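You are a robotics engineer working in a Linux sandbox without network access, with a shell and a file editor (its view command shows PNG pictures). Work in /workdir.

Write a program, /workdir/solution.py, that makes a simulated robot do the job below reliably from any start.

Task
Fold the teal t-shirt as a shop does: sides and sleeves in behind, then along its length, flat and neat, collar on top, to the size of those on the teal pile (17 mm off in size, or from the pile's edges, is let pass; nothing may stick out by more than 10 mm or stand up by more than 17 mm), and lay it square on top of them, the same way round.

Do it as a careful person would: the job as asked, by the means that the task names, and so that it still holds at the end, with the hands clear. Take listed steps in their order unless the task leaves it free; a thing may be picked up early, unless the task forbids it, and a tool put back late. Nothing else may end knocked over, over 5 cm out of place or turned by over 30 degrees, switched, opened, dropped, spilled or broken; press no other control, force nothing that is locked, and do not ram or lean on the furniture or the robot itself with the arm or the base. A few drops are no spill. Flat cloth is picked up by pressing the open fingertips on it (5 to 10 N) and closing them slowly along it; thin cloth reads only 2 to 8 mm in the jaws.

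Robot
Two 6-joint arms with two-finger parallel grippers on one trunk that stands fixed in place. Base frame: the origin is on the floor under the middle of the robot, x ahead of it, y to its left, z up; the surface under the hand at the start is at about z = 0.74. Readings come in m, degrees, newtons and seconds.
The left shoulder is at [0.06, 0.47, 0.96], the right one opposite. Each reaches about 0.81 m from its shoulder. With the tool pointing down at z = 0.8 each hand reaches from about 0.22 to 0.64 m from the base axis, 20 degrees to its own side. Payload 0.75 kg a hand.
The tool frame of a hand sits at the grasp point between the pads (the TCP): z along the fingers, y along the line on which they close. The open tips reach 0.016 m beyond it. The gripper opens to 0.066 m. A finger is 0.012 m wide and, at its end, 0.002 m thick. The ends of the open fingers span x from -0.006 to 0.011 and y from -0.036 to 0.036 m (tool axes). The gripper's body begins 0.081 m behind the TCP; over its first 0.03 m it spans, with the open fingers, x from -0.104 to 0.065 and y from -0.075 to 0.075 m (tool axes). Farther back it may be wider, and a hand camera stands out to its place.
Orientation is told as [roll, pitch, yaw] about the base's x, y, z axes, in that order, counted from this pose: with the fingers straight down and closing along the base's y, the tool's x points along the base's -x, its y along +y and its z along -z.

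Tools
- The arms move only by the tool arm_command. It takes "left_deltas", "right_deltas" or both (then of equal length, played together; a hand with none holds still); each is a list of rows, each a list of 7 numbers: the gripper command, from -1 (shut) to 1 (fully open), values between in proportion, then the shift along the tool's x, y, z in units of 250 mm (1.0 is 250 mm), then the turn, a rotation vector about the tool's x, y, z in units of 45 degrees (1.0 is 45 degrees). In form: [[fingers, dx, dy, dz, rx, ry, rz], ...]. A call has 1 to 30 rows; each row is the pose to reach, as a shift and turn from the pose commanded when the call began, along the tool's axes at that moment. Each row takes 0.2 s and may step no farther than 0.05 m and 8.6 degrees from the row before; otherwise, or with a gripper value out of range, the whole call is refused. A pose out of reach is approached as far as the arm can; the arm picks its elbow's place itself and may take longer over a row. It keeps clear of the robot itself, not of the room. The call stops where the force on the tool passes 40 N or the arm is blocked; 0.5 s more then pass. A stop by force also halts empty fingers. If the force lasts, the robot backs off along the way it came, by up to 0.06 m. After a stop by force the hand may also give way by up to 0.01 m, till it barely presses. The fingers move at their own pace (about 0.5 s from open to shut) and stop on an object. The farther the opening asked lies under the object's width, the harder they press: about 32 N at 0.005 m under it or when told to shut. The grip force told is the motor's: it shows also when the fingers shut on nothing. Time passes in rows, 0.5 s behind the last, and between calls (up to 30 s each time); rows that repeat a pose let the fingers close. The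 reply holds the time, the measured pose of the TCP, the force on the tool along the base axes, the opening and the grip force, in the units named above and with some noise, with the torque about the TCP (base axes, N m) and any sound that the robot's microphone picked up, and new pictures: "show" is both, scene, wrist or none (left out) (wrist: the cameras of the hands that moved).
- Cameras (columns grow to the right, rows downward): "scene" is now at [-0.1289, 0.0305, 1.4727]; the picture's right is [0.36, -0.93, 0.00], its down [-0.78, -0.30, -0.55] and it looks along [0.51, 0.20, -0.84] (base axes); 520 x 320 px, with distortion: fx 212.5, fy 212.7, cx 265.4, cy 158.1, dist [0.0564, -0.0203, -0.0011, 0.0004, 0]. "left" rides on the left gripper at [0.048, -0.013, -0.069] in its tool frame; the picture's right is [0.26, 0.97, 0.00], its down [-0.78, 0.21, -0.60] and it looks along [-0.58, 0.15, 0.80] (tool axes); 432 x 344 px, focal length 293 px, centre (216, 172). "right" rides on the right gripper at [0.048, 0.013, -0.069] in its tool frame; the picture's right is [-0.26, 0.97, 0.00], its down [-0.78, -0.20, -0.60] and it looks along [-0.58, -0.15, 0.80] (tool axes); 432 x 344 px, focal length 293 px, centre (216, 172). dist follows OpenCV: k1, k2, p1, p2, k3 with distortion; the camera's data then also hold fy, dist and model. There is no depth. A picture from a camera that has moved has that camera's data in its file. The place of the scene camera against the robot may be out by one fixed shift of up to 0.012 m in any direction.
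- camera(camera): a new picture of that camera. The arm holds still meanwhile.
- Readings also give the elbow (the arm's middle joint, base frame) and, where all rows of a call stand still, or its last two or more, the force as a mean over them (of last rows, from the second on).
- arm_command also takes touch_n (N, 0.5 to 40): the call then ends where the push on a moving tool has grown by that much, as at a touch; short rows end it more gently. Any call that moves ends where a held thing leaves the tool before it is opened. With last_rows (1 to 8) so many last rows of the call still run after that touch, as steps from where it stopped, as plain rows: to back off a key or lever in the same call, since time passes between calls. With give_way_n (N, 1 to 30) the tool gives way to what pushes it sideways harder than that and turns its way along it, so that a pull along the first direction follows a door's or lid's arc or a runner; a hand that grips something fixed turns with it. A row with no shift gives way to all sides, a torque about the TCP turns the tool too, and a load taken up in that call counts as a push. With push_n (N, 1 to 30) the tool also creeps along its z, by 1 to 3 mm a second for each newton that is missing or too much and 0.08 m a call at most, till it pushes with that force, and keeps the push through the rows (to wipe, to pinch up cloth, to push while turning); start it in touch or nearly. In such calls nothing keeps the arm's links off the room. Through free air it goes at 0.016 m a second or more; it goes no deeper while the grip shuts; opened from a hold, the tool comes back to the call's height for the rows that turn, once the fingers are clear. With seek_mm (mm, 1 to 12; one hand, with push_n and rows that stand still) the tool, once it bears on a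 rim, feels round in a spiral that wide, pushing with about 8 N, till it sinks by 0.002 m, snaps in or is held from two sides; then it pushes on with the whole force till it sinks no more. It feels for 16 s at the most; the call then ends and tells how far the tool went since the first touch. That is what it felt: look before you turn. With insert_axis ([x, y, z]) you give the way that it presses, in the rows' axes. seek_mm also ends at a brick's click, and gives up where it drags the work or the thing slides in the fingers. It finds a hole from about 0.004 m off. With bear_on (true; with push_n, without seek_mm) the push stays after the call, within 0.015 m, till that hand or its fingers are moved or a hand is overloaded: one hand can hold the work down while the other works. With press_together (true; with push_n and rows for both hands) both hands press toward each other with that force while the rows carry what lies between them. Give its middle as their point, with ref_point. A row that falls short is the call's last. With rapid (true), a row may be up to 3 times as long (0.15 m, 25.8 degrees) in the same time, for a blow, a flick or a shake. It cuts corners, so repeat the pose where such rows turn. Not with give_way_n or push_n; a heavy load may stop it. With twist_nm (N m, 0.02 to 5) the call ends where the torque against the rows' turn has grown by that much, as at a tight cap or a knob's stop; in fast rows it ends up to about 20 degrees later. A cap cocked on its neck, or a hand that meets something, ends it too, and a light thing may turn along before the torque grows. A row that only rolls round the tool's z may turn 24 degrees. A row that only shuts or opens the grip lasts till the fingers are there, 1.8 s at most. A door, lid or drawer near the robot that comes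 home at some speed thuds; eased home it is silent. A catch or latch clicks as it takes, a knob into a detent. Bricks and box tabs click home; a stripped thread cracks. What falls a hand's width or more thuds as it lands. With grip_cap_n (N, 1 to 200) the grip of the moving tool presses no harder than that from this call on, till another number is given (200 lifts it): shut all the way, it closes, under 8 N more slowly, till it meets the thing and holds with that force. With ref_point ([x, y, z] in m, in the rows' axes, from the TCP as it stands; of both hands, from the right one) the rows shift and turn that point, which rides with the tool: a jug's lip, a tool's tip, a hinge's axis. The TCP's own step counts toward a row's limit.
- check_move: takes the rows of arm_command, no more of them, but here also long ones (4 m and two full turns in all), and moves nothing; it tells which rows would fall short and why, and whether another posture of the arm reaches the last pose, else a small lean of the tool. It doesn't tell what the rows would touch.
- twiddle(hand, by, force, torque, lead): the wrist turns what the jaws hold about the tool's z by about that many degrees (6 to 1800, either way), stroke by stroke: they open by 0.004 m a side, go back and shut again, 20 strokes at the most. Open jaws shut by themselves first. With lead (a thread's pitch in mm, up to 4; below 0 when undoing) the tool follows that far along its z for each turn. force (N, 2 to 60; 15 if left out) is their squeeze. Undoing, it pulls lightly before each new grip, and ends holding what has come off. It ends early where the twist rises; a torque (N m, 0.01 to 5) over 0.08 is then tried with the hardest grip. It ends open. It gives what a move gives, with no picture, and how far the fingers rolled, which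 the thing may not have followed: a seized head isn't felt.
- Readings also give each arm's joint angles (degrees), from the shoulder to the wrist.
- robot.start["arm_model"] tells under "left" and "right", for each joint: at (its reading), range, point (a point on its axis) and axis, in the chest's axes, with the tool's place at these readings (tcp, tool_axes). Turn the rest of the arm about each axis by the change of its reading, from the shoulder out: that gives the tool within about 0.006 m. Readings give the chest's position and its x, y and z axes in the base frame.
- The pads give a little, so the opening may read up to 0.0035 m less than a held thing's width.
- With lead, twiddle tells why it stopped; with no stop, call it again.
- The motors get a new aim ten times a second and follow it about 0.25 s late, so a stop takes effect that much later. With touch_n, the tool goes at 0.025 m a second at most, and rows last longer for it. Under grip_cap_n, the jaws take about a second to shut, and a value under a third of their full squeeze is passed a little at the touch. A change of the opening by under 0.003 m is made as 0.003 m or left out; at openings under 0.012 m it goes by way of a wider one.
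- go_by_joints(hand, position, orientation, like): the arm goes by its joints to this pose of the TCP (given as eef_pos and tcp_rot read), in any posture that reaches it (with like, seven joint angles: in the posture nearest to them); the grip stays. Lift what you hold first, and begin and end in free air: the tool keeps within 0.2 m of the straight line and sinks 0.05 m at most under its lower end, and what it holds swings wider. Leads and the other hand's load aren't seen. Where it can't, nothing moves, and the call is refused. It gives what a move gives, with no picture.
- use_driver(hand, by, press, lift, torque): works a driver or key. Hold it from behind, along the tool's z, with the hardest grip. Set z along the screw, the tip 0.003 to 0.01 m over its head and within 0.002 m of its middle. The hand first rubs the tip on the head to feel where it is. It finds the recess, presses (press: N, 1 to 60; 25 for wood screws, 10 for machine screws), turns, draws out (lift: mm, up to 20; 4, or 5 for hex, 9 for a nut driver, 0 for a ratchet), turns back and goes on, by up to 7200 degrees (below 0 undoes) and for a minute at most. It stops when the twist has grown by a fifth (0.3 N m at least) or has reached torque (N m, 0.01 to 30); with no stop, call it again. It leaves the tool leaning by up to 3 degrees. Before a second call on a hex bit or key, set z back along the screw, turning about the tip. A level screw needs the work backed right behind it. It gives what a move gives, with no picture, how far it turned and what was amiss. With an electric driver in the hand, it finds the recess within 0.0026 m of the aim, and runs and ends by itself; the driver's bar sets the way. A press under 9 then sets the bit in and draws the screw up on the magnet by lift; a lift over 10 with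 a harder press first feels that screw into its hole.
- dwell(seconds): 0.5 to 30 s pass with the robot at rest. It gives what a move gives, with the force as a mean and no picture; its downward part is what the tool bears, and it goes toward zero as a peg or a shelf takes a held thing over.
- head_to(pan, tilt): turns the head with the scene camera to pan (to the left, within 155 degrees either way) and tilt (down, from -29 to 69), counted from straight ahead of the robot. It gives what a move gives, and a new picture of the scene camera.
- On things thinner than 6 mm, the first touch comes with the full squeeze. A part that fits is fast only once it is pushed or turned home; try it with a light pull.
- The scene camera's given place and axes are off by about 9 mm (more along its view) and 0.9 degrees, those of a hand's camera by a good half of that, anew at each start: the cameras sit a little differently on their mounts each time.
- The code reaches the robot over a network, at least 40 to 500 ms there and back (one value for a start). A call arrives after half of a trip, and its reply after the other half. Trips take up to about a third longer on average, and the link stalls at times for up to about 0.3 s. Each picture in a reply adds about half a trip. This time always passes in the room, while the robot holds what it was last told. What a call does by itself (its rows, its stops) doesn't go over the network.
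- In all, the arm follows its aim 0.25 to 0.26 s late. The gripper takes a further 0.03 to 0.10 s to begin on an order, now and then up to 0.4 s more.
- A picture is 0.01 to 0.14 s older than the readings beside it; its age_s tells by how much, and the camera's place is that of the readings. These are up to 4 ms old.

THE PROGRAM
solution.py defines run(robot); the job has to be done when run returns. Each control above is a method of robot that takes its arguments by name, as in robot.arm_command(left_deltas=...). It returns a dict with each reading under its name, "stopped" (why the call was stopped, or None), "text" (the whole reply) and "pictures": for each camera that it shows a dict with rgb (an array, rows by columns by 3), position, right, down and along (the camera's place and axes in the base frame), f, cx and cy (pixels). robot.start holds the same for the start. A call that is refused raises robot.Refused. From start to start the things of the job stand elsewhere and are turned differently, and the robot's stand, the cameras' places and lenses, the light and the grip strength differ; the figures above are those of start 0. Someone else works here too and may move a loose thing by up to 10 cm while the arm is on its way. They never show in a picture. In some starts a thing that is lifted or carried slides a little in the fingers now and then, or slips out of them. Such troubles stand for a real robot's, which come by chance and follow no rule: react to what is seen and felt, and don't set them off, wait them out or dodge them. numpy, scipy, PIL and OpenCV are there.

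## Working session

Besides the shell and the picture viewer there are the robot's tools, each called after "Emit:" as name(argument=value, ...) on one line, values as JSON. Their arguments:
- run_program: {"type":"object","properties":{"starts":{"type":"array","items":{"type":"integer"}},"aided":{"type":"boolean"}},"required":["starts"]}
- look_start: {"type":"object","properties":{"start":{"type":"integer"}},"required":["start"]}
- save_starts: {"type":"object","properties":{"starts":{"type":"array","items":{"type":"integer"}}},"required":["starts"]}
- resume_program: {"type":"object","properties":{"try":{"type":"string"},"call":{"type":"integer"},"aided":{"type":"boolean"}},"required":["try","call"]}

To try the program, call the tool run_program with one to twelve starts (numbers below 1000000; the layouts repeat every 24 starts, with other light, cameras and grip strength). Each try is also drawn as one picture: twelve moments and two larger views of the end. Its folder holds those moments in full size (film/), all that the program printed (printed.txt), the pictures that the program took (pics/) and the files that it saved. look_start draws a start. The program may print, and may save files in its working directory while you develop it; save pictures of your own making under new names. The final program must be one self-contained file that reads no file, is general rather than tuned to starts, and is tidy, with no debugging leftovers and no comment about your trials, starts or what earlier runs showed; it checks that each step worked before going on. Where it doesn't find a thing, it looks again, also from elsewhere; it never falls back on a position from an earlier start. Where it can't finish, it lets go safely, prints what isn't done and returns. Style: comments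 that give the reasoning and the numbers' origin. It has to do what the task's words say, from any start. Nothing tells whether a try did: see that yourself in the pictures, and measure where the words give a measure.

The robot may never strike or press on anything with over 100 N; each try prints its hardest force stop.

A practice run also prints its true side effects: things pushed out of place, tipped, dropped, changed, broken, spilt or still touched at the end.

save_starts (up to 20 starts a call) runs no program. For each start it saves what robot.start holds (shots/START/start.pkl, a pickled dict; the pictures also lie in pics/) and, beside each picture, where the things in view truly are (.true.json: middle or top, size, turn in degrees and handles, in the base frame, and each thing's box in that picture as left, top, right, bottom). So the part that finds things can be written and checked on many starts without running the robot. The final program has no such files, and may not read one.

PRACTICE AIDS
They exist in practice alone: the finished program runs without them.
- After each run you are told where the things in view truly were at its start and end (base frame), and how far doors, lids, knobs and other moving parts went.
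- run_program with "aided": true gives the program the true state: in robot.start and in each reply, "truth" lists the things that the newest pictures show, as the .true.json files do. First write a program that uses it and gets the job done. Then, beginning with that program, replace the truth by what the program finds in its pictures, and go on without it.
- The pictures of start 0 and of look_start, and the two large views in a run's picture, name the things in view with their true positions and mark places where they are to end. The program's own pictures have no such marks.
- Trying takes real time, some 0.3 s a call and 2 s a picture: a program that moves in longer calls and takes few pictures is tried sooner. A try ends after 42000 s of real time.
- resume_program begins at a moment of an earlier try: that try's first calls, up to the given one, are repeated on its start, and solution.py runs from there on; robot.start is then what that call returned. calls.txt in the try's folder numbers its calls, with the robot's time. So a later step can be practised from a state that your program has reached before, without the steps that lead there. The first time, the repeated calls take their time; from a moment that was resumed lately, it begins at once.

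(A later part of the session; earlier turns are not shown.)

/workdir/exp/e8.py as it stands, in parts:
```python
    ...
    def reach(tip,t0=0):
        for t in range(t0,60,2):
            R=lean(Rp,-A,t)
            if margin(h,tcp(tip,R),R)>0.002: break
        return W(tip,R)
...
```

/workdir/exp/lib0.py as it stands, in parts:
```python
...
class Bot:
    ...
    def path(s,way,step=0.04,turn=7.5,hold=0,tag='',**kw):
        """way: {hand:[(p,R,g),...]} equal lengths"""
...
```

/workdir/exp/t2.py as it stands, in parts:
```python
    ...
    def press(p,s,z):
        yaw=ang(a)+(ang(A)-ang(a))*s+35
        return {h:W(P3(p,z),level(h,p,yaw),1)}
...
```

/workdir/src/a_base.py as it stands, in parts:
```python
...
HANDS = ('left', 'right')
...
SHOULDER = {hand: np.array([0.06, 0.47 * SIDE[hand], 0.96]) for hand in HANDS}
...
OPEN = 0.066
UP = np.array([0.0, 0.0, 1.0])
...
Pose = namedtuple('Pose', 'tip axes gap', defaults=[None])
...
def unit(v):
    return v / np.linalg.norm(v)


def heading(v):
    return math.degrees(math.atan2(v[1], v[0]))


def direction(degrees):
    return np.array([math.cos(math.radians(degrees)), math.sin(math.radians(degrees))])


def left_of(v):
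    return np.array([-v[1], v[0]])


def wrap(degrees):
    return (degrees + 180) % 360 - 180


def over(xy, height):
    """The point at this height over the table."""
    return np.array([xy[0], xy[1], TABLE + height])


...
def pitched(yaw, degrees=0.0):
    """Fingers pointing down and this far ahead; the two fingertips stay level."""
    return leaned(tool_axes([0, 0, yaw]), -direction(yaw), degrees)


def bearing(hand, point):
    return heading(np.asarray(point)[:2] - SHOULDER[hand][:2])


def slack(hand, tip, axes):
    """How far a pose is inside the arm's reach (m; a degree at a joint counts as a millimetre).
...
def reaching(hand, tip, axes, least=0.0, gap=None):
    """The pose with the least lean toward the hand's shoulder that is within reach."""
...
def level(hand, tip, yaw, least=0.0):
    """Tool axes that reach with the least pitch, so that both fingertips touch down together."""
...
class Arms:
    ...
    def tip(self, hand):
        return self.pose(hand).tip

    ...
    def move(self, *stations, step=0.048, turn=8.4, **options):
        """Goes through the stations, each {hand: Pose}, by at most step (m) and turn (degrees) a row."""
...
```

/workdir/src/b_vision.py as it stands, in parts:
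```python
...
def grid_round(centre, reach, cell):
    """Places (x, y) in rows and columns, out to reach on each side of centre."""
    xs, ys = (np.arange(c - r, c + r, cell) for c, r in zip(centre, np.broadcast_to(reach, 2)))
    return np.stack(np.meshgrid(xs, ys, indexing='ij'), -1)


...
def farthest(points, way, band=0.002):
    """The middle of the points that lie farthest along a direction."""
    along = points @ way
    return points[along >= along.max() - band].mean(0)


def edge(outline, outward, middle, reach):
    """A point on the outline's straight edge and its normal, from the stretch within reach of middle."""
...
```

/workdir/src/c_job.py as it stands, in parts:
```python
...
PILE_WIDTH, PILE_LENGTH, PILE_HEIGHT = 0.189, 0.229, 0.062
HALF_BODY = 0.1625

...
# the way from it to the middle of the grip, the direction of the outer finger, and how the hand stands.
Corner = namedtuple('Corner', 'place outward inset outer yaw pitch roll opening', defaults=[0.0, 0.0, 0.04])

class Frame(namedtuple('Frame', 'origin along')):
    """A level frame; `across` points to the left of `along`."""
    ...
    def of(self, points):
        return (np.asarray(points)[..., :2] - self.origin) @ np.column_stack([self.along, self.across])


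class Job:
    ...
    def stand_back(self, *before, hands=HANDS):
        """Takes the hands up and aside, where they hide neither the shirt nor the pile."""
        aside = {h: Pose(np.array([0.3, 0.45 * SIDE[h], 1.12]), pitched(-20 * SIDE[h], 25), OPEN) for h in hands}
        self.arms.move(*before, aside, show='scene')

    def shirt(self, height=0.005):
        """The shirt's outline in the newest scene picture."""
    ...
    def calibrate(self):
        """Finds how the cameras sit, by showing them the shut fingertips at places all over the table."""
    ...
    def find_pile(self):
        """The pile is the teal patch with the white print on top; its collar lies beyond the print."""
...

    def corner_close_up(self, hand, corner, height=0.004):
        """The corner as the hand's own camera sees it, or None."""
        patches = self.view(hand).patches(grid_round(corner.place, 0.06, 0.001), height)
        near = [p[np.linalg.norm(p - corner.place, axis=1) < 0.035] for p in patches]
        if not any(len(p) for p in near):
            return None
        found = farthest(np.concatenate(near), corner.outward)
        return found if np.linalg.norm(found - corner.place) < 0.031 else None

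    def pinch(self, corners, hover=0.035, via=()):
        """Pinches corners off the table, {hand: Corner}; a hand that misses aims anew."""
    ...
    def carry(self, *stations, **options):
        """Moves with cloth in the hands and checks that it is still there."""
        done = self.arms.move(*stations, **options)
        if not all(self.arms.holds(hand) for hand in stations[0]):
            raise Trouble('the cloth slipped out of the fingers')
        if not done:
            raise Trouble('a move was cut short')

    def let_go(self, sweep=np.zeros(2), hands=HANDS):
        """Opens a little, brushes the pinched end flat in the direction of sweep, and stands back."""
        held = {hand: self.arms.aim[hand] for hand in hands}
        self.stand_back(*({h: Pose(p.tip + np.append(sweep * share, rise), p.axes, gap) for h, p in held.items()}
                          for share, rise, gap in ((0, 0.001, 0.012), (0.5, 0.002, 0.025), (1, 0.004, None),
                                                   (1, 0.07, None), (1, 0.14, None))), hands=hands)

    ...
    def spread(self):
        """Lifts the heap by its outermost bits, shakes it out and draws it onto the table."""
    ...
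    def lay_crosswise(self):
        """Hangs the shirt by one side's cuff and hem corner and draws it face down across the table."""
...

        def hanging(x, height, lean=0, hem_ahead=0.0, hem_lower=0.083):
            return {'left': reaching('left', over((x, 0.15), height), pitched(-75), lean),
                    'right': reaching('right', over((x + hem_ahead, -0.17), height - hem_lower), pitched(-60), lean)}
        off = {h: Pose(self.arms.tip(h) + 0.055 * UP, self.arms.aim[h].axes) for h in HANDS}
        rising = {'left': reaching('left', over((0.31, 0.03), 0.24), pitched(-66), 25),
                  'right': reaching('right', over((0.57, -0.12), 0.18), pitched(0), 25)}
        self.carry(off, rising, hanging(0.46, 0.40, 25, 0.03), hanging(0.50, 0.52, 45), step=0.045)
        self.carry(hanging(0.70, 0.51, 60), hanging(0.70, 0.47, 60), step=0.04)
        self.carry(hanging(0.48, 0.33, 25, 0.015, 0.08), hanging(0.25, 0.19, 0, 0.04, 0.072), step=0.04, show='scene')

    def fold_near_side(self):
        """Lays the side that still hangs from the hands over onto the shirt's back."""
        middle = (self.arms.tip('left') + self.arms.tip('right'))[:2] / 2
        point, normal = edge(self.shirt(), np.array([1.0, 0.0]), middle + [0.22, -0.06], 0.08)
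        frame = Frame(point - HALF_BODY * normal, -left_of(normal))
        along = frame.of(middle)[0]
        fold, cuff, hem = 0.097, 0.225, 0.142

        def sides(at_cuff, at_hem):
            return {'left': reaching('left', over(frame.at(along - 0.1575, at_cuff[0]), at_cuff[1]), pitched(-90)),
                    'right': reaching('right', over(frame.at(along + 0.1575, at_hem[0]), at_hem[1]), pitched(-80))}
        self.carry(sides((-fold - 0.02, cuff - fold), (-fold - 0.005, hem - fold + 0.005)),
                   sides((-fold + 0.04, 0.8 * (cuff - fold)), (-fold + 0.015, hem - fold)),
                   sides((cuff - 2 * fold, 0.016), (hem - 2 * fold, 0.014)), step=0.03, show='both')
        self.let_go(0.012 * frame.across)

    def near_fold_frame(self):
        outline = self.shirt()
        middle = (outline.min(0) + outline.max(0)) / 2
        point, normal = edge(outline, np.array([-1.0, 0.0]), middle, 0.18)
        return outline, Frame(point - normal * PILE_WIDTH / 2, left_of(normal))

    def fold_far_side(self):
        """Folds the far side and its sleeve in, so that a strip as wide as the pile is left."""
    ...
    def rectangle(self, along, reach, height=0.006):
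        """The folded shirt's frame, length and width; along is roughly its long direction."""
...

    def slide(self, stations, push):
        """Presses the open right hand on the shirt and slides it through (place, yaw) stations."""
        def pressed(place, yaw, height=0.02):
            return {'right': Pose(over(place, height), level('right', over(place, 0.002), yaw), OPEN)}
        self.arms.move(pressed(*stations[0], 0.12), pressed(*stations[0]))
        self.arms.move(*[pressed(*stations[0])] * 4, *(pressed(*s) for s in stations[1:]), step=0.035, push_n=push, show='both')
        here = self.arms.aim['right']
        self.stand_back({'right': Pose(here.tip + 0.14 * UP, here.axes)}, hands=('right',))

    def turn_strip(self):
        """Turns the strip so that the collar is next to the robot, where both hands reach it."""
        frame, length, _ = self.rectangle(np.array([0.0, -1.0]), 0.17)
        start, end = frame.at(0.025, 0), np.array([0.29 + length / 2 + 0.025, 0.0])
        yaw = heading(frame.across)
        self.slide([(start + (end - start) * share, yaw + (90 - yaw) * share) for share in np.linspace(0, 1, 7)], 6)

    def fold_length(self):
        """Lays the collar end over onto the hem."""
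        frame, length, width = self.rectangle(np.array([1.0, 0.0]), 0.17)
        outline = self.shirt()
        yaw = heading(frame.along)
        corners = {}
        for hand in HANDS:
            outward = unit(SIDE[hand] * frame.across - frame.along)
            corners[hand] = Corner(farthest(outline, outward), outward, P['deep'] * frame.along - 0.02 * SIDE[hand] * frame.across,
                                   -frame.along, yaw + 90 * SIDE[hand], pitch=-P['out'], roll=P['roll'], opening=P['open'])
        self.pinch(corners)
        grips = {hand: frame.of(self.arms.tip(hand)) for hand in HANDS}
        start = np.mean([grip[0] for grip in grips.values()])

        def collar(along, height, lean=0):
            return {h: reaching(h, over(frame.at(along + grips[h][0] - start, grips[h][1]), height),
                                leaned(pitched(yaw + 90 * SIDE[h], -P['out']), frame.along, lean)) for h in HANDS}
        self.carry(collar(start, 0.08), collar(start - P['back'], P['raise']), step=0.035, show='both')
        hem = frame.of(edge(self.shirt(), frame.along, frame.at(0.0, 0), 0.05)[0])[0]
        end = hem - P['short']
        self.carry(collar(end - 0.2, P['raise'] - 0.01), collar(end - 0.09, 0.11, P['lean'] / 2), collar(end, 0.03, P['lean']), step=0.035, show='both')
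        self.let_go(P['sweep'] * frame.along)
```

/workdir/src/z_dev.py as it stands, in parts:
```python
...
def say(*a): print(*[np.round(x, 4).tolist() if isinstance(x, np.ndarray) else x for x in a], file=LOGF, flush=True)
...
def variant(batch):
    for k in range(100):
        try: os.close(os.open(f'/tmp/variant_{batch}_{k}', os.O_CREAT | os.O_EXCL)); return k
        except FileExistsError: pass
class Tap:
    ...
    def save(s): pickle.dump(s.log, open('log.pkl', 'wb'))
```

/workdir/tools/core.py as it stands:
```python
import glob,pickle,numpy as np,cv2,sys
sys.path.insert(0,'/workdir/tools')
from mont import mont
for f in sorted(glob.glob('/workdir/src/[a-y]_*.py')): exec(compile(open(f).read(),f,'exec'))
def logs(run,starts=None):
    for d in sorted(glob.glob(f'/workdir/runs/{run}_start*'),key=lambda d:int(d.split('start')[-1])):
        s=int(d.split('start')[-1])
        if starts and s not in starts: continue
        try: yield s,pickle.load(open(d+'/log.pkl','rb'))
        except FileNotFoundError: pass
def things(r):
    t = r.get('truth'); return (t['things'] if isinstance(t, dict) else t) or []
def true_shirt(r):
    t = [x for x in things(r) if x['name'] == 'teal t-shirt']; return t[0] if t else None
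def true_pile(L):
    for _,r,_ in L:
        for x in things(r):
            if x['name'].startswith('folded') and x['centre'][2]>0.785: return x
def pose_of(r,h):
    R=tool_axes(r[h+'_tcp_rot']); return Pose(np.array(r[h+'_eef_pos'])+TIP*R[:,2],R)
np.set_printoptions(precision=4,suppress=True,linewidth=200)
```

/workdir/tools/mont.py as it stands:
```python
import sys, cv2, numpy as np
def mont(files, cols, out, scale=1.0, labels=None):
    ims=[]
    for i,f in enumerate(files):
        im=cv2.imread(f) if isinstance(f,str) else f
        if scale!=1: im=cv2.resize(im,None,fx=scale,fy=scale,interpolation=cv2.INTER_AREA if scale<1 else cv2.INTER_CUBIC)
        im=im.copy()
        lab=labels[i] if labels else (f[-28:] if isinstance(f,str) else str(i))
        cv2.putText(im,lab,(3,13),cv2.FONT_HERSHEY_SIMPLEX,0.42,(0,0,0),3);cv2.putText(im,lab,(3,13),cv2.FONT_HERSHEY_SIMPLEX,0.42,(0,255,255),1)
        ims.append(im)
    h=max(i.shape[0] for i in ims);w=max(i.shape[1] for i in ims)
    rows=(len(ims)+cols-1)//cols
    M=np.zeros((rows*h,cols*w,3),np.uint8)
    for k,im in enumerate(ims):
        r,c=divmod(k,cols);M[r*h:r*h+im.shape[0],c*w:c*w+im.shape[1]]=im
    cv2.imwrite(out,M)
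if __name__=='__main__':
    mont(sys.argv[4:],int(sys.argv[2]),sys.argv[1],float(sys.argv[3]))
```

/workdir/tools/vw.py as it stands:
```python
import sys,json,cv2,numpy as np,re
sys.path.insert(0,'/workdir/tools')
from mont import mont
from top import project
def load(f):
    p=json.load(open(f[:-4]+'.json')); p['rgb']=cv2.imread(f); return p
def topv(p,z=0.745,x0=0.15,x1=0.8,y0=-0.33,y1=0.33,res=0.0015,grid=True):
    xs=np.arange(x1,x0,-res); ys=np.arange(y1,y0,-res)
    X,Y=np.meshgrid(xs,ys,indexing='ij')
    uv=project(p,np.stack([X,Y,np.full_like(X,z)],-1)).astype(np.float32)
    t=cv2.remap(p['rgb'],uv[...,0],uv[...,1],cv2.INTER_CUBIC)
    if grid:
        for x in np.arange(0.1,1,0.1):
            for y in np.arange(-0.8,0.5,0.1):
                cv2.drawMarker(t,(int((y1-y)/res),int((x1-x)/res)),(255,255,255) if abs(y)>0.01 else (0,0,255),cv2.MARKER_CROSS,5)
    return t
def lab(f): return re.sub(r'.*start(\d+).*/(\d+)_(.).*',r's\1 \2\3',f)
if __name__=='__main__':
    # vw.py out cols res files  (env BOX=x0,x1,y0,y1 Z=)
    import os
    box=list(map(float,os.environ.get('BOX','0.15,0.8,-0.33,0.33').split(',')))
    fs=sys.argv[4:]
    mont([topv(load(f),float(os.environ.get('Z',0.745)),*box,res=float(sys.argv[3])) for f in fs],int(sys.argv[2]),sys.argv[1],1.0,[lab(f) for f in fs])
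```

```bash
cd /workdir && cat > /tmp/q2.py <<'E'
exec(open('/workdir/tools/core.py').read())
for run in ('023',):
  for s,L in logs(run):
    p=true_pile(L); names={x['name'] for _,r,_ in L for x in things(r)}
    c=np.array(p['centre'][:2]); A=direction(p['yaw']+90); U=left_of(A)
    g=c+0.25*A+0.15*U; sh=SHOULDER['right'][:2]
    print(s,c,round(wrap(p['yaw']+90)),'goal',g.round(2),'r_centre %.2f r_press %.2f r_grip %.2f'%(np.linalg.norm(g-sh),np.linalg.norm(g-0.06*A-0.02*U-sh),np.linalg.norm(g-0.095*A-0.085*U-sh)),names if s<2 else len(names))
E
python3 /tmp/q2.py | cut -c1-250; python3 tools/pics.py v/a.png 3 1.0 023 's:calibrate head_to' 1,3,5,7,9,4; grep -n "def spinch" -A22 exp/lib2.py exp/lib1.py | head -5
```

```text
0 [ 0.45  -0.392] -4 goal [ 0.71 -0.26] r_centre 0.68 r_press 0.62 r_grip 0.56 {'teal t-shirt', 'folded teal t-shirt'}
1 [ 0.501 -0.489] -1 goal [ 0.75 -0.34] r_centre 0.71 r_press 0.64 r_grip 0.60 {'teal t-shirt', 'folded teal t-shirt'}
2 [ 0.357 -0.592] -27 goal [ 0.65 -0.57] r_centre 0.60 r_press 0.53 r_grip 0.48 2
3 [ 0.443 -0.523] 16 goal [ 0.64 -0.31] r_centre 0.60 r_press 0.54 r_grip 0.52 2
4 [ 0.541 -0.53 ] 12 goal [ 0.75 -0.33] r_centre 0.71 r_press 0.65 r_grip 0.62 2
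5 [ 0.392 -0.641] 13 goal [ 0.6  -0.44] r_centre 0.54 r_press 0.49 r_grip 0.47 2
6 [ 0.473 -0.405] 33 goal [ 0.6  -0.14] r_centre 0.63 r_press 0.57 r_grip 0.55 2
7 [ 0.427 -0.647] -22 goal [ 0.71 -0.6 ] r_centre 0.67 r_press 0.61 r_grip 0.56 2
8 [ 0.325 -0.515] 20 goal [ 0.51 -0.29] r_centre 0.48 r_press 0.42 r_grip 0.39 2
9 [ 0.545 -0.595] -29 goal [ 0.84 -0.59] r_centre 0.78 r_press 0.72 r_grip 0.67 2
11 [ 0.354 -0.384] 8 goal [ 0.58 -0.2 ] r_centre 0.59 r_press 0.52 r_grip 0.47 2
14 [ 0.475 -0.495] -30 goal [ 0.77 -0.49] r_centre 0.71 r_press 0.64 r_grip 0.58 2
exp/lib2.py:33:def spinch(b,P,R,N,width=0.04,push=5,above=0.05,z=0.742,tries=3,via=None):
exp/lib2.py-34-    hs=list(P)
exp/lib2.py-35-    for it in range(tries):
exp/lib2.py-36-        T={h:tcp(P3(P[h],z+0.002),R[h])-R[h][:,2]*0.008 for h in hs}
exp/lib2.py-37-        b.path({h:([via[h]] if via and it==0 else [])+[(T[h]+[0,0,above if it==0 else 0.03],R[h],G(width)),(T[h]+[0,0,0.022],R[h],G(width))] for h in hs},step=0.048,turn=8.4,show='wrist',tag='hover')
```

View /workdir/v/a.png

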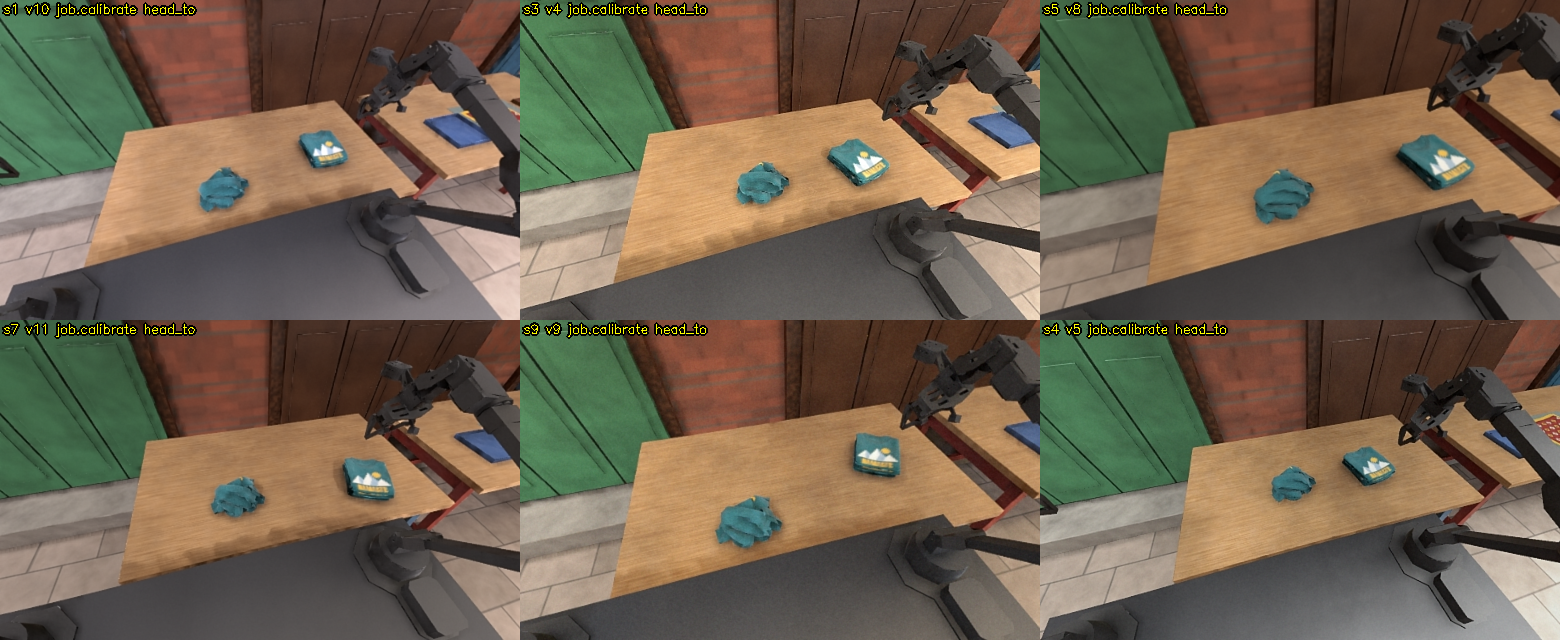

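```bash
cd /workdir && cat exp/t1.py | cut -c1-260; sed -n 1,16p exp/t3.py | cut -c1-240; for r in 012 013 014 015 016 017 018 019 020; do echo $r $(head -1 runs/${r}_start2/log.txt 2>/dev/null | cut -c1-60) $(grep -o '^\[[0-9]*\] [a-z_0-9]*' runs/${r}_start2/log.txt | awk '{print $2}' | uniq | tr '\n' ' '); done
```

```text
START=2
def quad(b):
    c=np.array(shirt(b.last)['corners'])[:,:2]; say('corners',c.round(3).tolist()); return c
def pack(b,A):
    c=quad(b); m=c.mean(0); U=np.array([-A[1],A[0]])
    q={(np.sign((p-m)@A),np.sign((p-m)@U)):p for p in c}
    a=unit(q[1,1]+q[1,-1]-q[-1,1]-q[-1,-1])
    return m,a,np.array([-a[1],a[0]]),q
def ang(v): return math.degrees(math.atan2(v[1],v[0]))
BATCH='t1'
def job(b,robot):
    def tell(): say('   piles',[(x['centre'],x.get('yaw')) for x in things(b.last) if x['name'].startswith('fold') and x['centre'][2]>0.76]); quad(b)
    px,py,pyaw=PILES[START]; pc=np.array([px,py]); pa=math.radians(pyaw+90); A=np.array([math.cos(pa),math.sin(pa)]); U=np.array([-A[1],A[0]])
    c,a,u,q=pack(b,np.array([1.,0])); h='right'
    c1=pc+A*0.215+U*0.205
    def press(s,z):
        p=c+(c1-c)*s; yaw=ang(a)+(ang(A)-ang(a))*s+35
        return {h:W(P3(p,z),level(h,p,yaw),1)}
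    b.path(seq(press(0,0.85),press(0,0.765)),step=0.048,turn=8.4,tag='p_down',show='both')
    b.path(seq(*[press(0,0.765)]*5,*[press(s,0.765) for s in np.linspace(0,1,7)[1:]]),step=0.025,turn=8.4,push_n=4,tag='slide',show='both')
    b.path({h:[(b.pos(h)+0.07*Z,None),([0.33,-0.2,0.95],ori(45,10))]},step=0.048,turn=8.4,tag='up')
    b.head(-35,47)
    c,a,u,q=pack(b,A)
    k=q[-1,-1]; D=unit(k-c); g=k-0.012*D
    yaw=ang(D)+90
    yaw=(yaw-azim(h,g)+90)%180-90+azim(h,g)
    R=level(h,g,yaw)
    if not spinch(b,{h:g},{h:R},{h:D},0.045,above=0.08): return
    p0=tip_of(b,h); end=pc+A*((p0[:2]-c)@a)+U*((p0[:2]-c)@u); dy=ang(A)-ang(a); e=unit(end-p0[:2]); L=np.linalg.norm(end-p0[:2])
    def at(s,z): return pose(h,P3(p0[:2]+e*s,z),yaw+dy*s/L)
    def tell(): say('   piles',[(x['centre'],x.get('yaw')) for x in things(b.last) if x['name'].startswith('fold') and x['centre'][2]>0.76]); quad(b)
    v=variant(); say('variant',v)
    if v<2:
        H=(0.89,0.93)[v]
        b.path({h:[at(0.0,0.79),at(0.02,0.84),at(0.08,H),at(0.18,H)]},step=0.025,turn=8.4,tag='climb',show='both'); tell()
        b.path({h:[at(L-0.08,H)]},step=0.025,turn=8.4,tag='climb',show='both'); tell()
        b.path({h:[at(L-0.02,0.86),at(L+0.005,0.825)]},step=0.02,turn=8.4,tag='climb',show='both'); tell()
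    else:
        b.path({h:[at(0.0,0.79),at(0.02,0.85)]},step=0.025,turn=8.4,tag='climb')
        b.path({h:[at(L-0.02,0.86)]},step=0.149,turn=25,rapid=True,tag='climb',show='both'); tell()
        b.path({h:[at(L+0.005,0.825)]},step=0.02,turn=8.4,tag='climb',show='both'); tell()
    b.path({h:let_go(*b.cmd[h],g=0.035)+[(P3(end,0.98),None,None),([0.33,-0.2,1.0],ori(45,10),1)]},step=0.048,turn=8.4,tag='off',show='scene')
    look(b,'right',P3(pc-0.17*A,1.15),P3(pc-0.03*A,0.81),'v2'); tell()
def job(b,robot):
    h='right'
    def tell(t): say('TELL',t,shirt(b.last)['top_z'],shirt(b.last)['corners'])
    tell('0')
    b.path({h:[pose(h,[0.30,-0.12,0.80],30,35,1)]},step=0.048,turn=8.4,tag='side',show='wrist')
    for x,y in ((0.43,-0.06),(0.435,0.10),(0.43,0.02),(0.5,0.02),(0.5,-0.06),(0.5,0.1)):
        b.path({h:[pose(h,[x,y,0.82],45,0,1),pose(h,[x,y,0.765],45,0,1)]},step=0.048,turn=8.4,tag='dn')
        b.path({h:[(None,None,None)]*6},push_n=8,tag='press')
        b.path({h:[pose(h,[x,y,0.83],45,0,1)]},step=0.048,turn=8.4,tag='up',show='scene',hold=1); tell((x,y))
    b.path({h:[pose(h,[0.30,-0.12,0.83],30,35,1),pose(h,[0.30,-0.12,0.80],30,35,1)]},step=0.048,turn=8.4,tag='side',show='wrist'); tell('end')
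012 corners [[0.414, -0.071], [0.625, -0.083], [0.631, 0.109], [ p_down slide up head v1 hover down pinch climb off v2
013 corners [[0.414, -0.071], [0.625, -0.083], [0.631, 0.109], [ p_down slide up head hover down pinch climb off v2
014 corners [[0.414, -0.071], [0.625, -0.083], [0.631, 0.109], [ p_down slide up head hover down pinch climb off v2
015 corners [[0.414, -0.071], [0.625, -0.083], [0.631, 0.109], [ p_down slide up head hover down pinch climb off v2
016 corners [[0.414, -0.071], [0.625, -0.083], [0.631, 0.109], [ p_down slide up head hover down pinch climb off v2
017 variant 0 p_down slide up head hover down pinch climb off v2
018 variant 1 p_down slide up head hover down pinch climb off v2
019 variant 2 p_down slide up head hover down pinch climb off v2
020 TELL 0 0.785 [[0.414, -0.071, 0.756], [0.625, -0.083, 0.743] side dn press up dn press up dn press up dn press up dn press up dn press up side
```

```bash
cd /workdir && for r in 017 018 019; do echo == $r; grep TELL runs/${r}_start2/log.txt | cut -c1-220; done; ls runs/017_start2 runs/017_start2/pics | tr '\n' ' '; python3 - <<'E'
import sys,glob,cv2
sys.path.insert(0,'/workdir/tools')
from mont import mont
ims=[];l=[]
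for r in ('017','019'):
    fs=sorted(glob.glob(f'/workdir/runs/{r}_start2/pics/*.png'))
    sc=[f for f in fs if 'scene' in f][-4:-1]; w=[f for f in fs if 'right' in f][-1:]
    for f in sc:
        im=cv2.imread(f)[40:212,200:416]; ims.append(cv2.resize(im,(432,344),interpolation=cv2.INTER_CUBIC)); l.append(r)
    ims.append(cv2.imread(w[0])); l.append(r)
mont(ims,4,'/workdir/v/a.png',0.9,l)
E
```

```text
== 017
  TELL [([0.357, -0.592, 0.792], -117.0)] [[158, -78, -47], [371, -79, -59], [368, 111, -56], [158, 109, -45]] 0.785
  TELL [([0.357, -0.592, 0.792], -117.0)] [[22, -79, 72], [159, -107, -60], [189, 78, -60], [9, 88, 50]] 0.917
  TELL [([0.357, -0.592, 0.792], -117.0)] [[-35, -82, 97], [125, -98, -24], [151, 63, -36], [-47, 79, 47]] 0.921
  TELL [([0.357, -0.592, 0.792], -117.0)] [[-96, -84, 31], [101, -115, -5], [133, 67, -15], [-82, 93, 5]] 0.86
  TELL [([0.357, -0.592, 0.792], -117.0)] [[-110, -84, 20], [101, -115, -6], [133, 67, -15], [-82, 93, 5]] 0.845
== 018
  TELL [([0.357, -0.592, 0.792], -117.0)] [[-100, 145, -48], [114, 144, -59], [111, 334, -56], [-99, 332, -45]] 0.785
  TELL [([0.357, -0.592, 0.792], -117.0)] [[-119, 156, -30], [50, 14, 70], [147, 148, -60], [33, 303, -55]] 0.915
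  TELL [([0.356, -0.595, 0.792], -116.0)] [[-125, 101, -18], [50, -42, 67], [125, 132, -60], [-3, 269, -56]] 0.916
  TELL [([0.351, -0.607, 0.792], -112.0)] [[-128, 76, -6], [51, -91, 1], [110, 127, -55], [-15, 248, -56]] 0.847
  TELL [([0.351, -0.607, 0.792], -112.0)] [[-130, 80, -14], [57, -89, 5], [110, 127, -55], [-15, 248, -56]] 0.84
== 019
  TELL [([0.357, -0.592, 0.792], -117.0)] [[146, 70, -47], [359, 67, -59], [356, 258, -56], [147, 256, -45]] 0.785
  TELL [([0.357, -0.592, 0.792], -117.0)] [[13, -23, 94], [147, -53, -38], [163, 135, -51], [-36, 114, 5]] 0.922
  TELL [([0.357, -0.592, 0.792], -117.0)] [[-36, -54, 95], [125, -76, 3], [129, 97, -38], [-74, 99, 19]] 0.924
  TELL [([0.357, -0.592, 0.792], -117.0)] [[-85, -91, 15], [112, -92, -2], [113, 99, -10], [-100, 94, 16]] 0.845
  TELL [([0.357, -0.592, 0.792], -117.0)] [[-104, -88, 24], [112, -92, -2], [113, 99, -11], [-100, 95, 14]] 0.838
runs/017_start2: calls.txt film film.png log.pkl log.txt pics printed.txt solution.py  runs/017_start2/pics: 050_scene.json 050_scene.png 055_scene.json 055_scene.png 056_right.json 056_right.png 057_right.json 057_right.png 058_right.json 058_right.png 058_scene.json 058_scene.png 059_right.json 059_right.png 059_scene.json 059_scene.png 060_right.json 060_right.png 060_scene.json 060_scene.png 061_right.json 061_right.png 061_scene.json 061_scene.png 062_scene.json 062_scene.png 063_right.json 063_right.png 
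```

View /workdir/v/a.png

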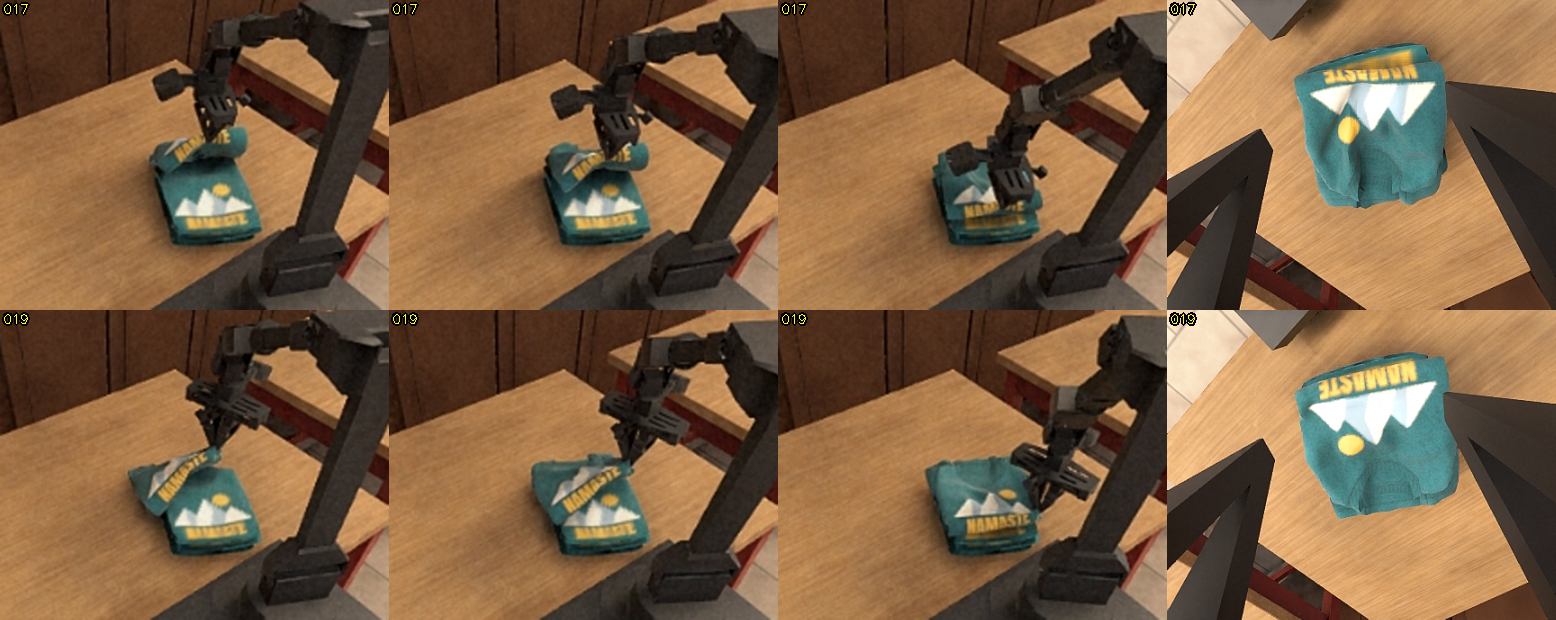

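```bash
cd /workdir && python3 - <<'E'
exec(open('/workdir/tools/core.py').read())
for s,L in logs('023',[3]):
    r=[r for t,r,c in L if 'fold_far_side.let_go' in t][-1]
    for x in things(r): print(x)
E
cat tools/vw.py tools/mont.py; tail -5 runs/019_start2/printed.txt
```

```text
{'name': 'teal t-shirt', 'centre': [0.358, 0.044, 0.748], 'corners': [[0.255, 0.214, 0.753], [0.269, -0.175, 0.743], [0.447, -0.18, 0.751], [0.437, 0.23, 0.751]], 'top_z': 0.785, 'own_corners': [[0.411, -0.176, 0.757], [0.319, -0.173, 0.76], [0.385, 0.17, 0.755], [0.328, 0.142, 0.764]], 'lies_open': 0.51, 'neck': [0.344, 0.235, 0.742]}
{'name': 'folded teal t-shirt', 'centre': [0.443, -0.523, 0.792], 'size': [0.189, 0.229, 0.021], 'yaw': -74.0, 'tilt': 0, 'foot_top_z': [0.782, 0.802]}
{'name': 'folded teal t-shirt', 'centre': [0.45, -0.528, 0.771], 'size': [0.189, 0.229, 0.021], 'yaw': -73.0, 'tilt': 0, 'foot_top_z': [0.758, 0.783]}
{'name': 'folded teal t-shirt', 'centre': [0.453, -0.518, 0.75], 'size': [0.189, 0.229, 0.021], 'yaw': -75.0, 'tilt': 0, 'foot_top_z': [0.738, 0.762]}
import sys,json,cv2,numpy as np,re
sys.path.insert(0,'/workdir/tools')
from mont import mont
from top import project
def load(f):
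    p=json.load(open(f[:-4]+'.json')); p['rgb']=cv2.imread(f); return p
def topv(p,z=0.745,x0=0.15,x1=0.8,y0=-0.33,y1=0.33,res=0.0015,grid=True):
    xs=np.arange(x1,x0,-res); ys=np.arange(y1,y0,-res)
    X,Y=np.meshgrid(xs,ys,indexing='ij')
    uv=project(p,np.stack([X,Y,np.full_like(X,z)],-1)).astype(np.float32)
    t=cv2.remap(p['rgb'],uv[...,0],uv[...,1],cv2.INTER_CUBIC)
    if grid:
        for x in np.arange(0.1,1,0.1):
            for y in np.arange(-0.8,0.5,0.1):
                cv2.drawMarker(t,(int((y1-y)/res),int((x1-x)/res)),(255,255,255) if abs(y)>0.01 else (0,0,255),cv2.MARKER_CROSS,5)
    return t
def lab(f): return re.sub(r'.*start(\d+).*/(\d+)_(.).*',r's\1 \2\3',f)
if __name__=='__main__':
    # vw.py out cols res files  (env BOX=x0,x1,y0,y1 Z=)
    import os
    box=list(map(float,os.environ.get('BOX','0.15,0.8,-0.33,0.33').split(',')))
    fs=sys.argv[4:]
    mont([topv(load(f),float(os.environ.get('Z',0.745)),*box,res=float(sys.argv[3])) for f in fs],int(sys.argv[2]),sys.argv[1],1.0,[lab(f) for f in fs])
import sys, cv2, numpy as np
def mont(files, cols, out, scale=1.0, labels=None):
    ims=[]
    for i,f in enumerate(files):
        im=cv2.imread(f) if isinstance(f,str) else f
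        if scale!=1: im=cv2.resize(im,None,fx=scale,fy=scale,interpolation=cv2.INTER_AREA if scale<1 else cv2.INTER_CUBIC)
        im=im.copy()
        lab=labels[i] if labels else (f[-28:] if isinstance(f,str) else str(i))
        cv2.putText(im,lab,(3,13),cv2.FONT_HERSHEY_SIMPLEX,0.42,(0,0,0),3);cv2.putText(im,lab,(3,13),cv2.FONT_HERSHEY_SIMPLEX,0.42,(0,255,255),1)
        ims.append(im)
    h=max(i.shape[0] for i in ims);w=max(i.shape[1] for i in ims)
    rows=(len(ims)+cols-1)//cols
    M=np.zeros((rows*h,cols*w,3),np.uint8)
    for k,im in enumerate(ims):
        r,c=divmod(k,cols);M[r*h:r*h+im.shape[0],c*w:c*w+im.shape[1]]=im
    cv2.imwrite(out,M)
if __name__=='__main__':
    mont(sys.argv[4:],int(sys.argv[2]),sys.argv[1],float(sys.argv[3]))
```

```bash
cd /workdir && grep TELL runs/020_start2/log.txt | cut -c1-60; python3 - <<'E'
import sys,glob,cv2
sys.path.insert(0,'/workdir/tools')
from mont import mont
fs=sorted(glob.glob('/workdir/runs/020_start2/pics/*right.png'))
mont([fs[-2],fs[-1],sorted(glob.glob('/workdir/runs/011_start2/pics/*right.png'))[-1]],3,'/workdir/v/a.png',1.0)
E
```

```text
TELL 0 0.785 [[0.414, -0.071, 0.756], [0.625, -0.083, 0.743]
TELL (0.43, -0.06) 0.785 [[0.413, -0.07, 0.754], [0.625, -0.
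TELL (0.435, 0.1) 0.785 [[0.411, -0.066, 0.754], [0.624, -0.
TELL (0.43, 0.02) 0.785 [[0.411, -0.07, 0.755], [0.625, -0.0
TELL (0.5, 0.02) 0.784 [[0.412, -0.068, 0.755], [0.624, -0.0
TELL (0.5, -0.06) 0.784 [[0.408, -0.066, 0.762], [0.625, -0.
TELL (0.5, 0.1) 0.782 [[0.409, -0.064, 0.762], [0.625, -0.08
TELL end 0.782 [[0.409, -0.064, 0.762], [0.625, -0.082, 0.74
```

View /workdir/v/a.png

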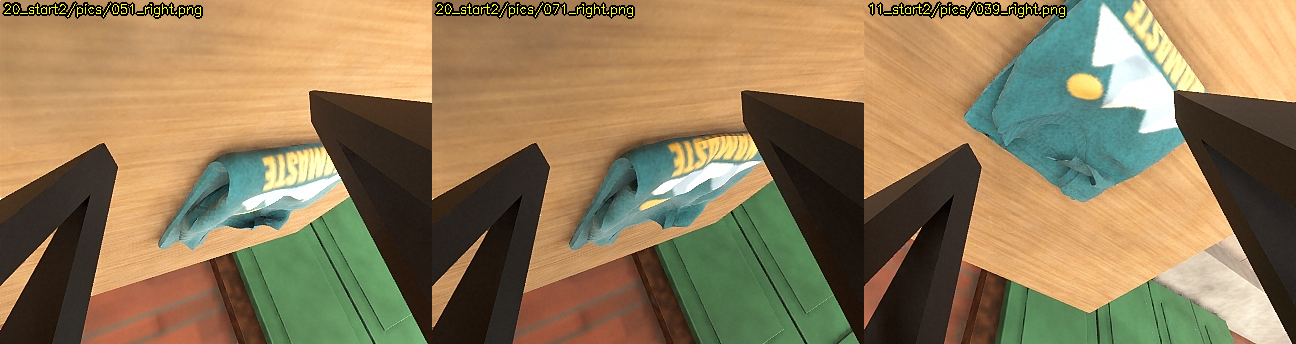

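```bash
cd /workdir && python3 - <<'E'
s=open('src/c_job.py').read()
# corner: straight edges and height
s=s.replace("""Corner = namedtuple('Corner', 'place outward inset outer yaw pitch roll opening', defaults=[0.0, 0.0, 0.04])""",
"""Corner = namedtuple('Corner', 'place outward inset outer yaw pitch roll opening height straight',
                    defaults=[0.0, 0.0, 0.04, 0.004, False])""")
s=s.replace("def corner_close_up(self, hand, corner, height=0.004):","def corner_close_up(self, hand, corner):")
s=s.replace("grid_round(corner.place, 0.06, 0.001), height)","grid_round(corner.place, 0.06, 0.001), corner.height)")
s=s.replace("""        found = farthest(np.concatenate(near), corner.outward)
""","""        found = farthest(np.concatenate(near), corner.outward)
        if corner.straight:
            found = corner.place + (found - corner.place) @ corner.outward * corner.outward
""")
# hang: tilt variant, further left
old=s[s.index("        def hanging("):s.index("    def fold_near_side")]
new='''        def hanging(x, height, lean=0, hem_ahead=0.0, hem_lower=0.083):
            half = math.sqrt(P['span'] ** 2 - hem_lower ** 2) / 2
            return {'left': reaching('left', over((x, 0.01 + half), height), pitched(-75), lean),
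                    'right': reaching('right', over((x + hem_ahead, 0.01 - half), height - hem_lower), pitched(-60), lean)}
        off = {h: Pose(self.arms.tip(h) + 0.055 * UP, self.arms.aim[h].axes) for h in HANDS}
        rising = {'left': reaching('left', over((0.31, 0.03), 0.24 - P['tilt'] / 2), pitched(-66), 25),
                  'right': reaching('right', over((0.57, -0.12), 0.18 + P['tilt'] / 2), pitched(0), 25)}
        self.carry(off, rising, hanging(0.46, 0.40 - P['tilt'] / 2, 25 + 100 * P['tilt'], 0.03, 0.083 - P['tilt']),
                   hanging(0.50, 0.52 - P['tilt'] / 3, 45 + 100 * P['tilt'], 0, 0.083 - P['tilt']), step=0.045, show='scene')
        self.carry(hanging(0.70, 0.51, 60), hanging(0.70, 0.47, 60), step=0.04, show='scene')
        self.carry(hanging(0.48, 0.33, 25, 0.015, 0.08), hanging(0.25, 0.19, 0, 0.025, 0.072), step=0.04, show='scene')

'''
s=s.replace(old,new)
s=s.replace('''    def near_fold_frame(self):''','''    def press(self, stations, push, step):
        """Presses the fingertips on the shirt and slides them through the stations; the table is slippery."""
        def raised(station):
            return {h: p._replace(tip=p.tip + 0.09 * UP) for h, p in station.items()}
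        self.arms.move(raised(stations[0]), stations[0])
        done = self.arms.move(*[stations[0]] * 4, *stations[1:], step=step, push_n=push, show='both')
        self.stand_back(raised({h: self.arms.aim[h] for h in stations[0]}), hands=tuple(stations[0]))
        return done

    def body_frame(self, outline):
        """The frame of the crosswise shirt, from its far side seam, with the origin at the collar; and its length."""
        hem = farthest(outline, direction(-45))
        point, normal = edge(outline, np.array([1.0, 0.0]), hem + [0, 0.11], 0.09)
        frame = Frame(point - HALF_BODY * normal, -left_of(normal))
        ends = frame.of(outline)[:, 0]
        return Frame(frame.at(ends.min(), 0), frame.along), np.ptp(ends)

    def smooth(self):
        """Pulls out the pleat that hanging leaves at the armpit, and brings the far sleeve within reach."""
        frame, length = self.body_frame(self.shirt())
        goal = Frame(np.array([0.345, 0.255]), direction(-90))

        def pressed(frame, length):
            return {'left': Pose(over(frame.at(0.055, 0.01), 0.014), pitched(-50), 0.0),
                    'right': Pose(over(frame.at(length - 0.06, 0.01), 0.014), pitched(50), 0.0)}
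        self.press([pressed(frame, length), pressed(goal, SHIRT_LENGTH + P['pull'])], P['push'], 0.015)

    def near_fold_frame(self):''')
s=s.replace("HALF_BODY = 0.1625","HALF_BODY, SHIRT_LENGTH = 0.1625, 0.44")
old=s[s.index("    def slide("):s.index("    def fold_length")]
new='''    def turn_strip(self):
        """Turns the strip so that the collar is next to the robot, where both hands reach it."""
        frame, length, _ = self.rectangle(np.array([0.0, -1.0]), 0.17)
        goal = np.array([0.26 + length / 2, 0.0])

        def pressed(share):
            yaw = heading(frame.along) * (1 - share)
            now = Frame(frame.origin + (goal - frame.origin) * share, direction(yaw))
            return {'left': reaching('left', over(now.at(-0.15, 0), 0.014), pitched(yaw), 16, 0.0),
                    'right': reaching('right', over(now.at(0.08, 0), 0.014), pitched(yaw + 70), 16 + 20 * share, 0.0)}
        self.press([pressed(share) for share in np.linspace(0, 1, 7)], 6, 0.03)

'''
s=s.replace(old,new)
s=s.replace("frame.along, lean)) for h in HANDS}","frame.along, lean)) for h in HANDS}")
open('src/c_job.py','w').write(s)
E
cat > exp/f2.py <<'E'
P=dict(deep=0.006,out=12,roll=4,open=0.04,back=0.0,short=0.0,lean=0,sweep=0.03,span=0.33,tilt=0.0,pull=0.008,push=5); P['raise']=0.18
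def tell(j,tag=''):
    r=j.arms.reading; T=true_shirt(r); p=[x for x in things(r) if x['name'].startswith('fold') and x['centre'][2]>0.785]
    if T and p:
        f=Frame(np.array(p[0]['centre'][:2]),direction(p[0]['yaw']+90)); c=np.array(T['corners'])
        say('TELL',tag,p[0]['centre'],p[0]['yaw'],np.round(1000*np.c_[f.of(c),c[:,2]-0.802]).astype(int).tolist(),T['top_z'])
def transport(j,mode):
    arms=j.arms; pile=j.pile; h='right'
    f,l,w=j.rectangle(np.array([1.,0]),0.07,0.012); turn=wrap(heading(pile.along)-heading(f.along))
    if mode=='A':
        def pressed(fr,yaw): p=over(fr.at(-0.04,-0.01),0.025); return {h:Pose(p,level(h,over(p,0.002),yaw),OPEN)}
        y0=heading(f.along)+35; a0=np.clip(pile.of(f.origin)[0],0,0.25)
        mid=pile.at(a0,0.24)
        st=[pressed(Frame(f.origin+(mid-f.origin)*s,direction(heading(f.along)+turn*s)),y0+turn*s) for s in (0,0.33,0.66,1)]
        g=Frame(pile.at(0.25,0.15),pile.along)
        j.press(st+[pressed(Frame(pile.at(0.25,0.22),pile.along),y0+turn),pressed(g,y0+turn)],4,0.035)
        f=g; turn=0
    if mode in 'AC':
        D=unit(-f.along*0.77-f.across*0.64); k=f.at(-l/2+0.003,-w/2+0.003); yaw=heading(D)+90
        yaw=(yaw-bearing(h,k)+90)%180-90+bearing(h,k)
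        if mode=='A': j.corner_close_up=lambda hand,c:c.place
        j.pinch({h:Corner(k,D,-0.012*D,D,yaw,opening=0.045,height=0.015)},hover=0.075)
        end=pile.at(-l/2+0.008,-w/2+0.008); E=direction(heading(pile.along)+31)
        def at(s,z): return {h:reaching(h,over(end+E*s,z),pitched(yaw+turn))}
        t=arms.tip(h)
        if mode=='A': j.carry({h:Pose(t+0.05*UP,arms.aim[h].axes)},at(0.28,0.10),at(0.24,0.17),at(0.13,0.17),step=0.025,show='both')
        else:
            j.carry({h:Pose(t+0.08*UP,arms.aim[h].axes)},{h:reaching(h,over(f.at(-0.03,-0.05),0.36),pitched(yaw))},step=0.035,show='both')
            j.carry(at(0.3,0.37),at(0.3,0.30),step=0.035,show='both'); tell(j)
            j.carry(at(0.2,0.22),at(0.13,0.17),step=0.025,show='both')
        tell(j)
        j.carry(at(0.07,0.17),at(0.025,0.12),at(0.004,0.087),step=0.02,show='both'); tell(j)
    else:
        k=f.at(-l/2,0); yaw=heading(f.along)-90
        j.pinch({h:Corner(k,-f.along,0.012*f.along,-f.along,yaw,opening=0.045,height=0.018,straight=True)},hover=0.06)
        t=arms.tip(h); lat=f.of(t)[1]
        def at(a,z): return {h:reaching(h,over(pile.at(a,lat),z),pitched(yaw+turn))}
        j.carry({h:Pose(t+0.08*UP,arms.aim[h].axes)},{h:reaching(h,over(f.at(0,0),0.32),pitched(yaw))},step=0.035,show='both')
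        e=-l/2+0.008
        if mode=='B':
            j.carry(at(0.15,0.32),at(0.15,0.245),step=0.035,show='both'); tell(j)
            j.carry(at(0.05,0.22),at(-0.04,0.16),step=0.025,show='both'); tell(j)
        else:
            j.carry(at(0.12,0.32),at(0.11,0.295),step=0.035,show='both'); tell(j)
            j.carry(at(0.03,0.25),at(-0.04,0.19),step=0.025,show='both'); tell(j)
        j.carry(at(e+0.02,0.115),at(e+0.004,0.087),step=0.02,show='both'); tell(j)
    j.let_go(hands=(h,)); tell(j,'laid')
def look_down(j,f,z):
    yaw=heading(f.along); R=pitched(yaw,-8)
    st={'right':reaching('right',over(f.at(0.0,0.0),z+0.22),pitched(yaw,20),gap=OPEN)}
    j.arms.move(st,st,show='wrist')
def job(robot):
    k=variant('f2')
    if k%2: P.update(back=0.04,lean=20); P['raise']=0.24
    if (k//2)%2: P.update(tilt=0.16)
    mode='BDCA'[k//3%4]
    say('variant',k,mode,P)
    j=Job(robot); robot.job=j
    j.calibrate(); j.find_pile()
    pickle.dump((j.correction,tuple(j.pile)),open('state.pkl','wb'))
    j.spread(); j.lay_crosswise(); j.fold_near_side(); j.smooth(); j.fold_far_side(); j.turn_strip(); j.fold_length()
    f,l,w=j.rectangle(np.array([1.,0]),0.07,0.012); look_down(j,f,0.02); j.stand_back()
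    transport(j,mode); look_down(j,j.pile,0.08); tell(j,'end')
    if k%2==0:
        def pressed(a): p=over(j.pile.at(a,0),0.09); return {'right':Pose(p,level('right',p,heading(j.pile.along)),OPEN)}
        j.press([pressed(0),pressed(0.02)],3,0.01); tell(j,'slid')
def _spy(name):
    f=getattr(Job,name)
    def wrapped(self,*a,**k):
        r=f(self,*a,**k); say('  >',name,*[x for x in a if isinstance(x,str)],*([a[1].place] if name=='corner_close_up' else []),'->',r); return r
    setattr(Job,name,wrapped)
for n in ('corner_close_up','rectangle','body_frame'): _spy(n)
def run(robot):
    t=Tap(robot)
    try: job(t)
    except Trouble as e: say('TROUBLE',e); print('TROUBLE',e)
    finally: t.save()
E
cat > build.sh <<'E'
#!/bin/bash
cd /workdir; cat src/a_base.py src/b_vision.py src/c_job.py src/z_dev.py exp/$1.py > solution.py; python3 -m py_compile solution.py && python3 -m pyflakes solution.py 2>/dev/null | grep -v "unused\|multiple" ; rm -f /tmp/variant_$1_*
E
chmod +x build.sh; ./build.sh f2; ls /tmp/variant_* 2>/dev/null | head -3
cat > /tmp/q3.py <<'E'
# dry run: replay geometry with a fake robot that tracks commands, using logged pictures
exec(open('/workdir/tools/core.py').read())
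for s,L in logs('023'):
    j=Job.__new__(Job); j.correction,p=pickle.load(open(f'/workdir/runs/023_start{s}/state.pkl','rb')); j.pile=Frame(*p)
    class A: pass
    j.arms=A(); j.arms.reading=[r for t,r,c in L if 'fold_near_side.let_go' in t][-1]
    f,l=j.body_frame(j.shirt()); print(s,f.origin,round(heading(f.along),1),round(l,3))
for tilt in (0,0.16):
  for x,h,lean,low in ((0.46,0.40-tilt/2,25+100*tilt,0.083-tilt),(0.5,0.52-tilt/3,45+100*tilt,0.083-tilt),(0.7,0.51,60,0.083),(0.7,0.47,60,0.083),(0.25,0.19,0,0.072)):
    half=math.sqrt(0.33**2-low**2)/2
    a=reaching('left',over((x,0.01+half),h),pitched(-75),lean); b=reaching('right',over((x,0.01-half),h-low),pitched(-60),lean)
    print(tilt,x,[ (round(slack(k,p.tip,p.axes),3),round(math.degrees(math.acos(-p.axes[2,2])))) for k,p in (('left',a),('right',b))])
E
python3 /tmp/q3.py
```

```text
/tmp/variant_e5_0
/tmp/variant_e5_1
/tmp/variant_e5_10
0 [0.3335 0.192 ] -90.0 0.346
1 [0.3355 0.22  ] -90.0 0.406
2 [0.3177 0.2006] -85.4 0.377
3 [0.3455 0.24  ] -90.0 0.422
4 [0.3575 0.24  ] -90.0 0.42
5 [0.3615 0.236 ] -90.0 0.43
6 [0.3455 0.236 ] -90.0 0.408
7 [0.3754 0.2507] -94.2 0.424
8 [0.4156 0.2511] -97.6 0.44
9 [0.3669 0.2205] -93.9 0.402
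11 [0.3698 0.2118] -92.5 0.424
14 [0.3841 0.2558] -94.7 0.434
0 0.46 [(0.039, 25), (0.055, 25)]
0 0.5 [(np.float64(0.009), 45), (0.059, 45)]
0 0.7 [(np.float64(0.007), 80), (np.float64(0.01), 68)]
0 0.7 [(np.float64(0.007), 72), (np.float64(0.004), 60)]
0 0.25 [(0.055, 0), (0.055, 0)]
0.16 0.46 [(0.067, 41), (0.064, 41)]
0.16 0.5 [(0.069, 61), (np.float64(0.044), 61)]
0.16 0.7 [(np.float64(0.007), 80), (np.float64(0.01), 68)]
0.16 0.7 [(np.float64(0.007), 72), (np.float64(0.004), 60)]
0.16 0.25 [(0.055, 0), (0.055, 0)]
```

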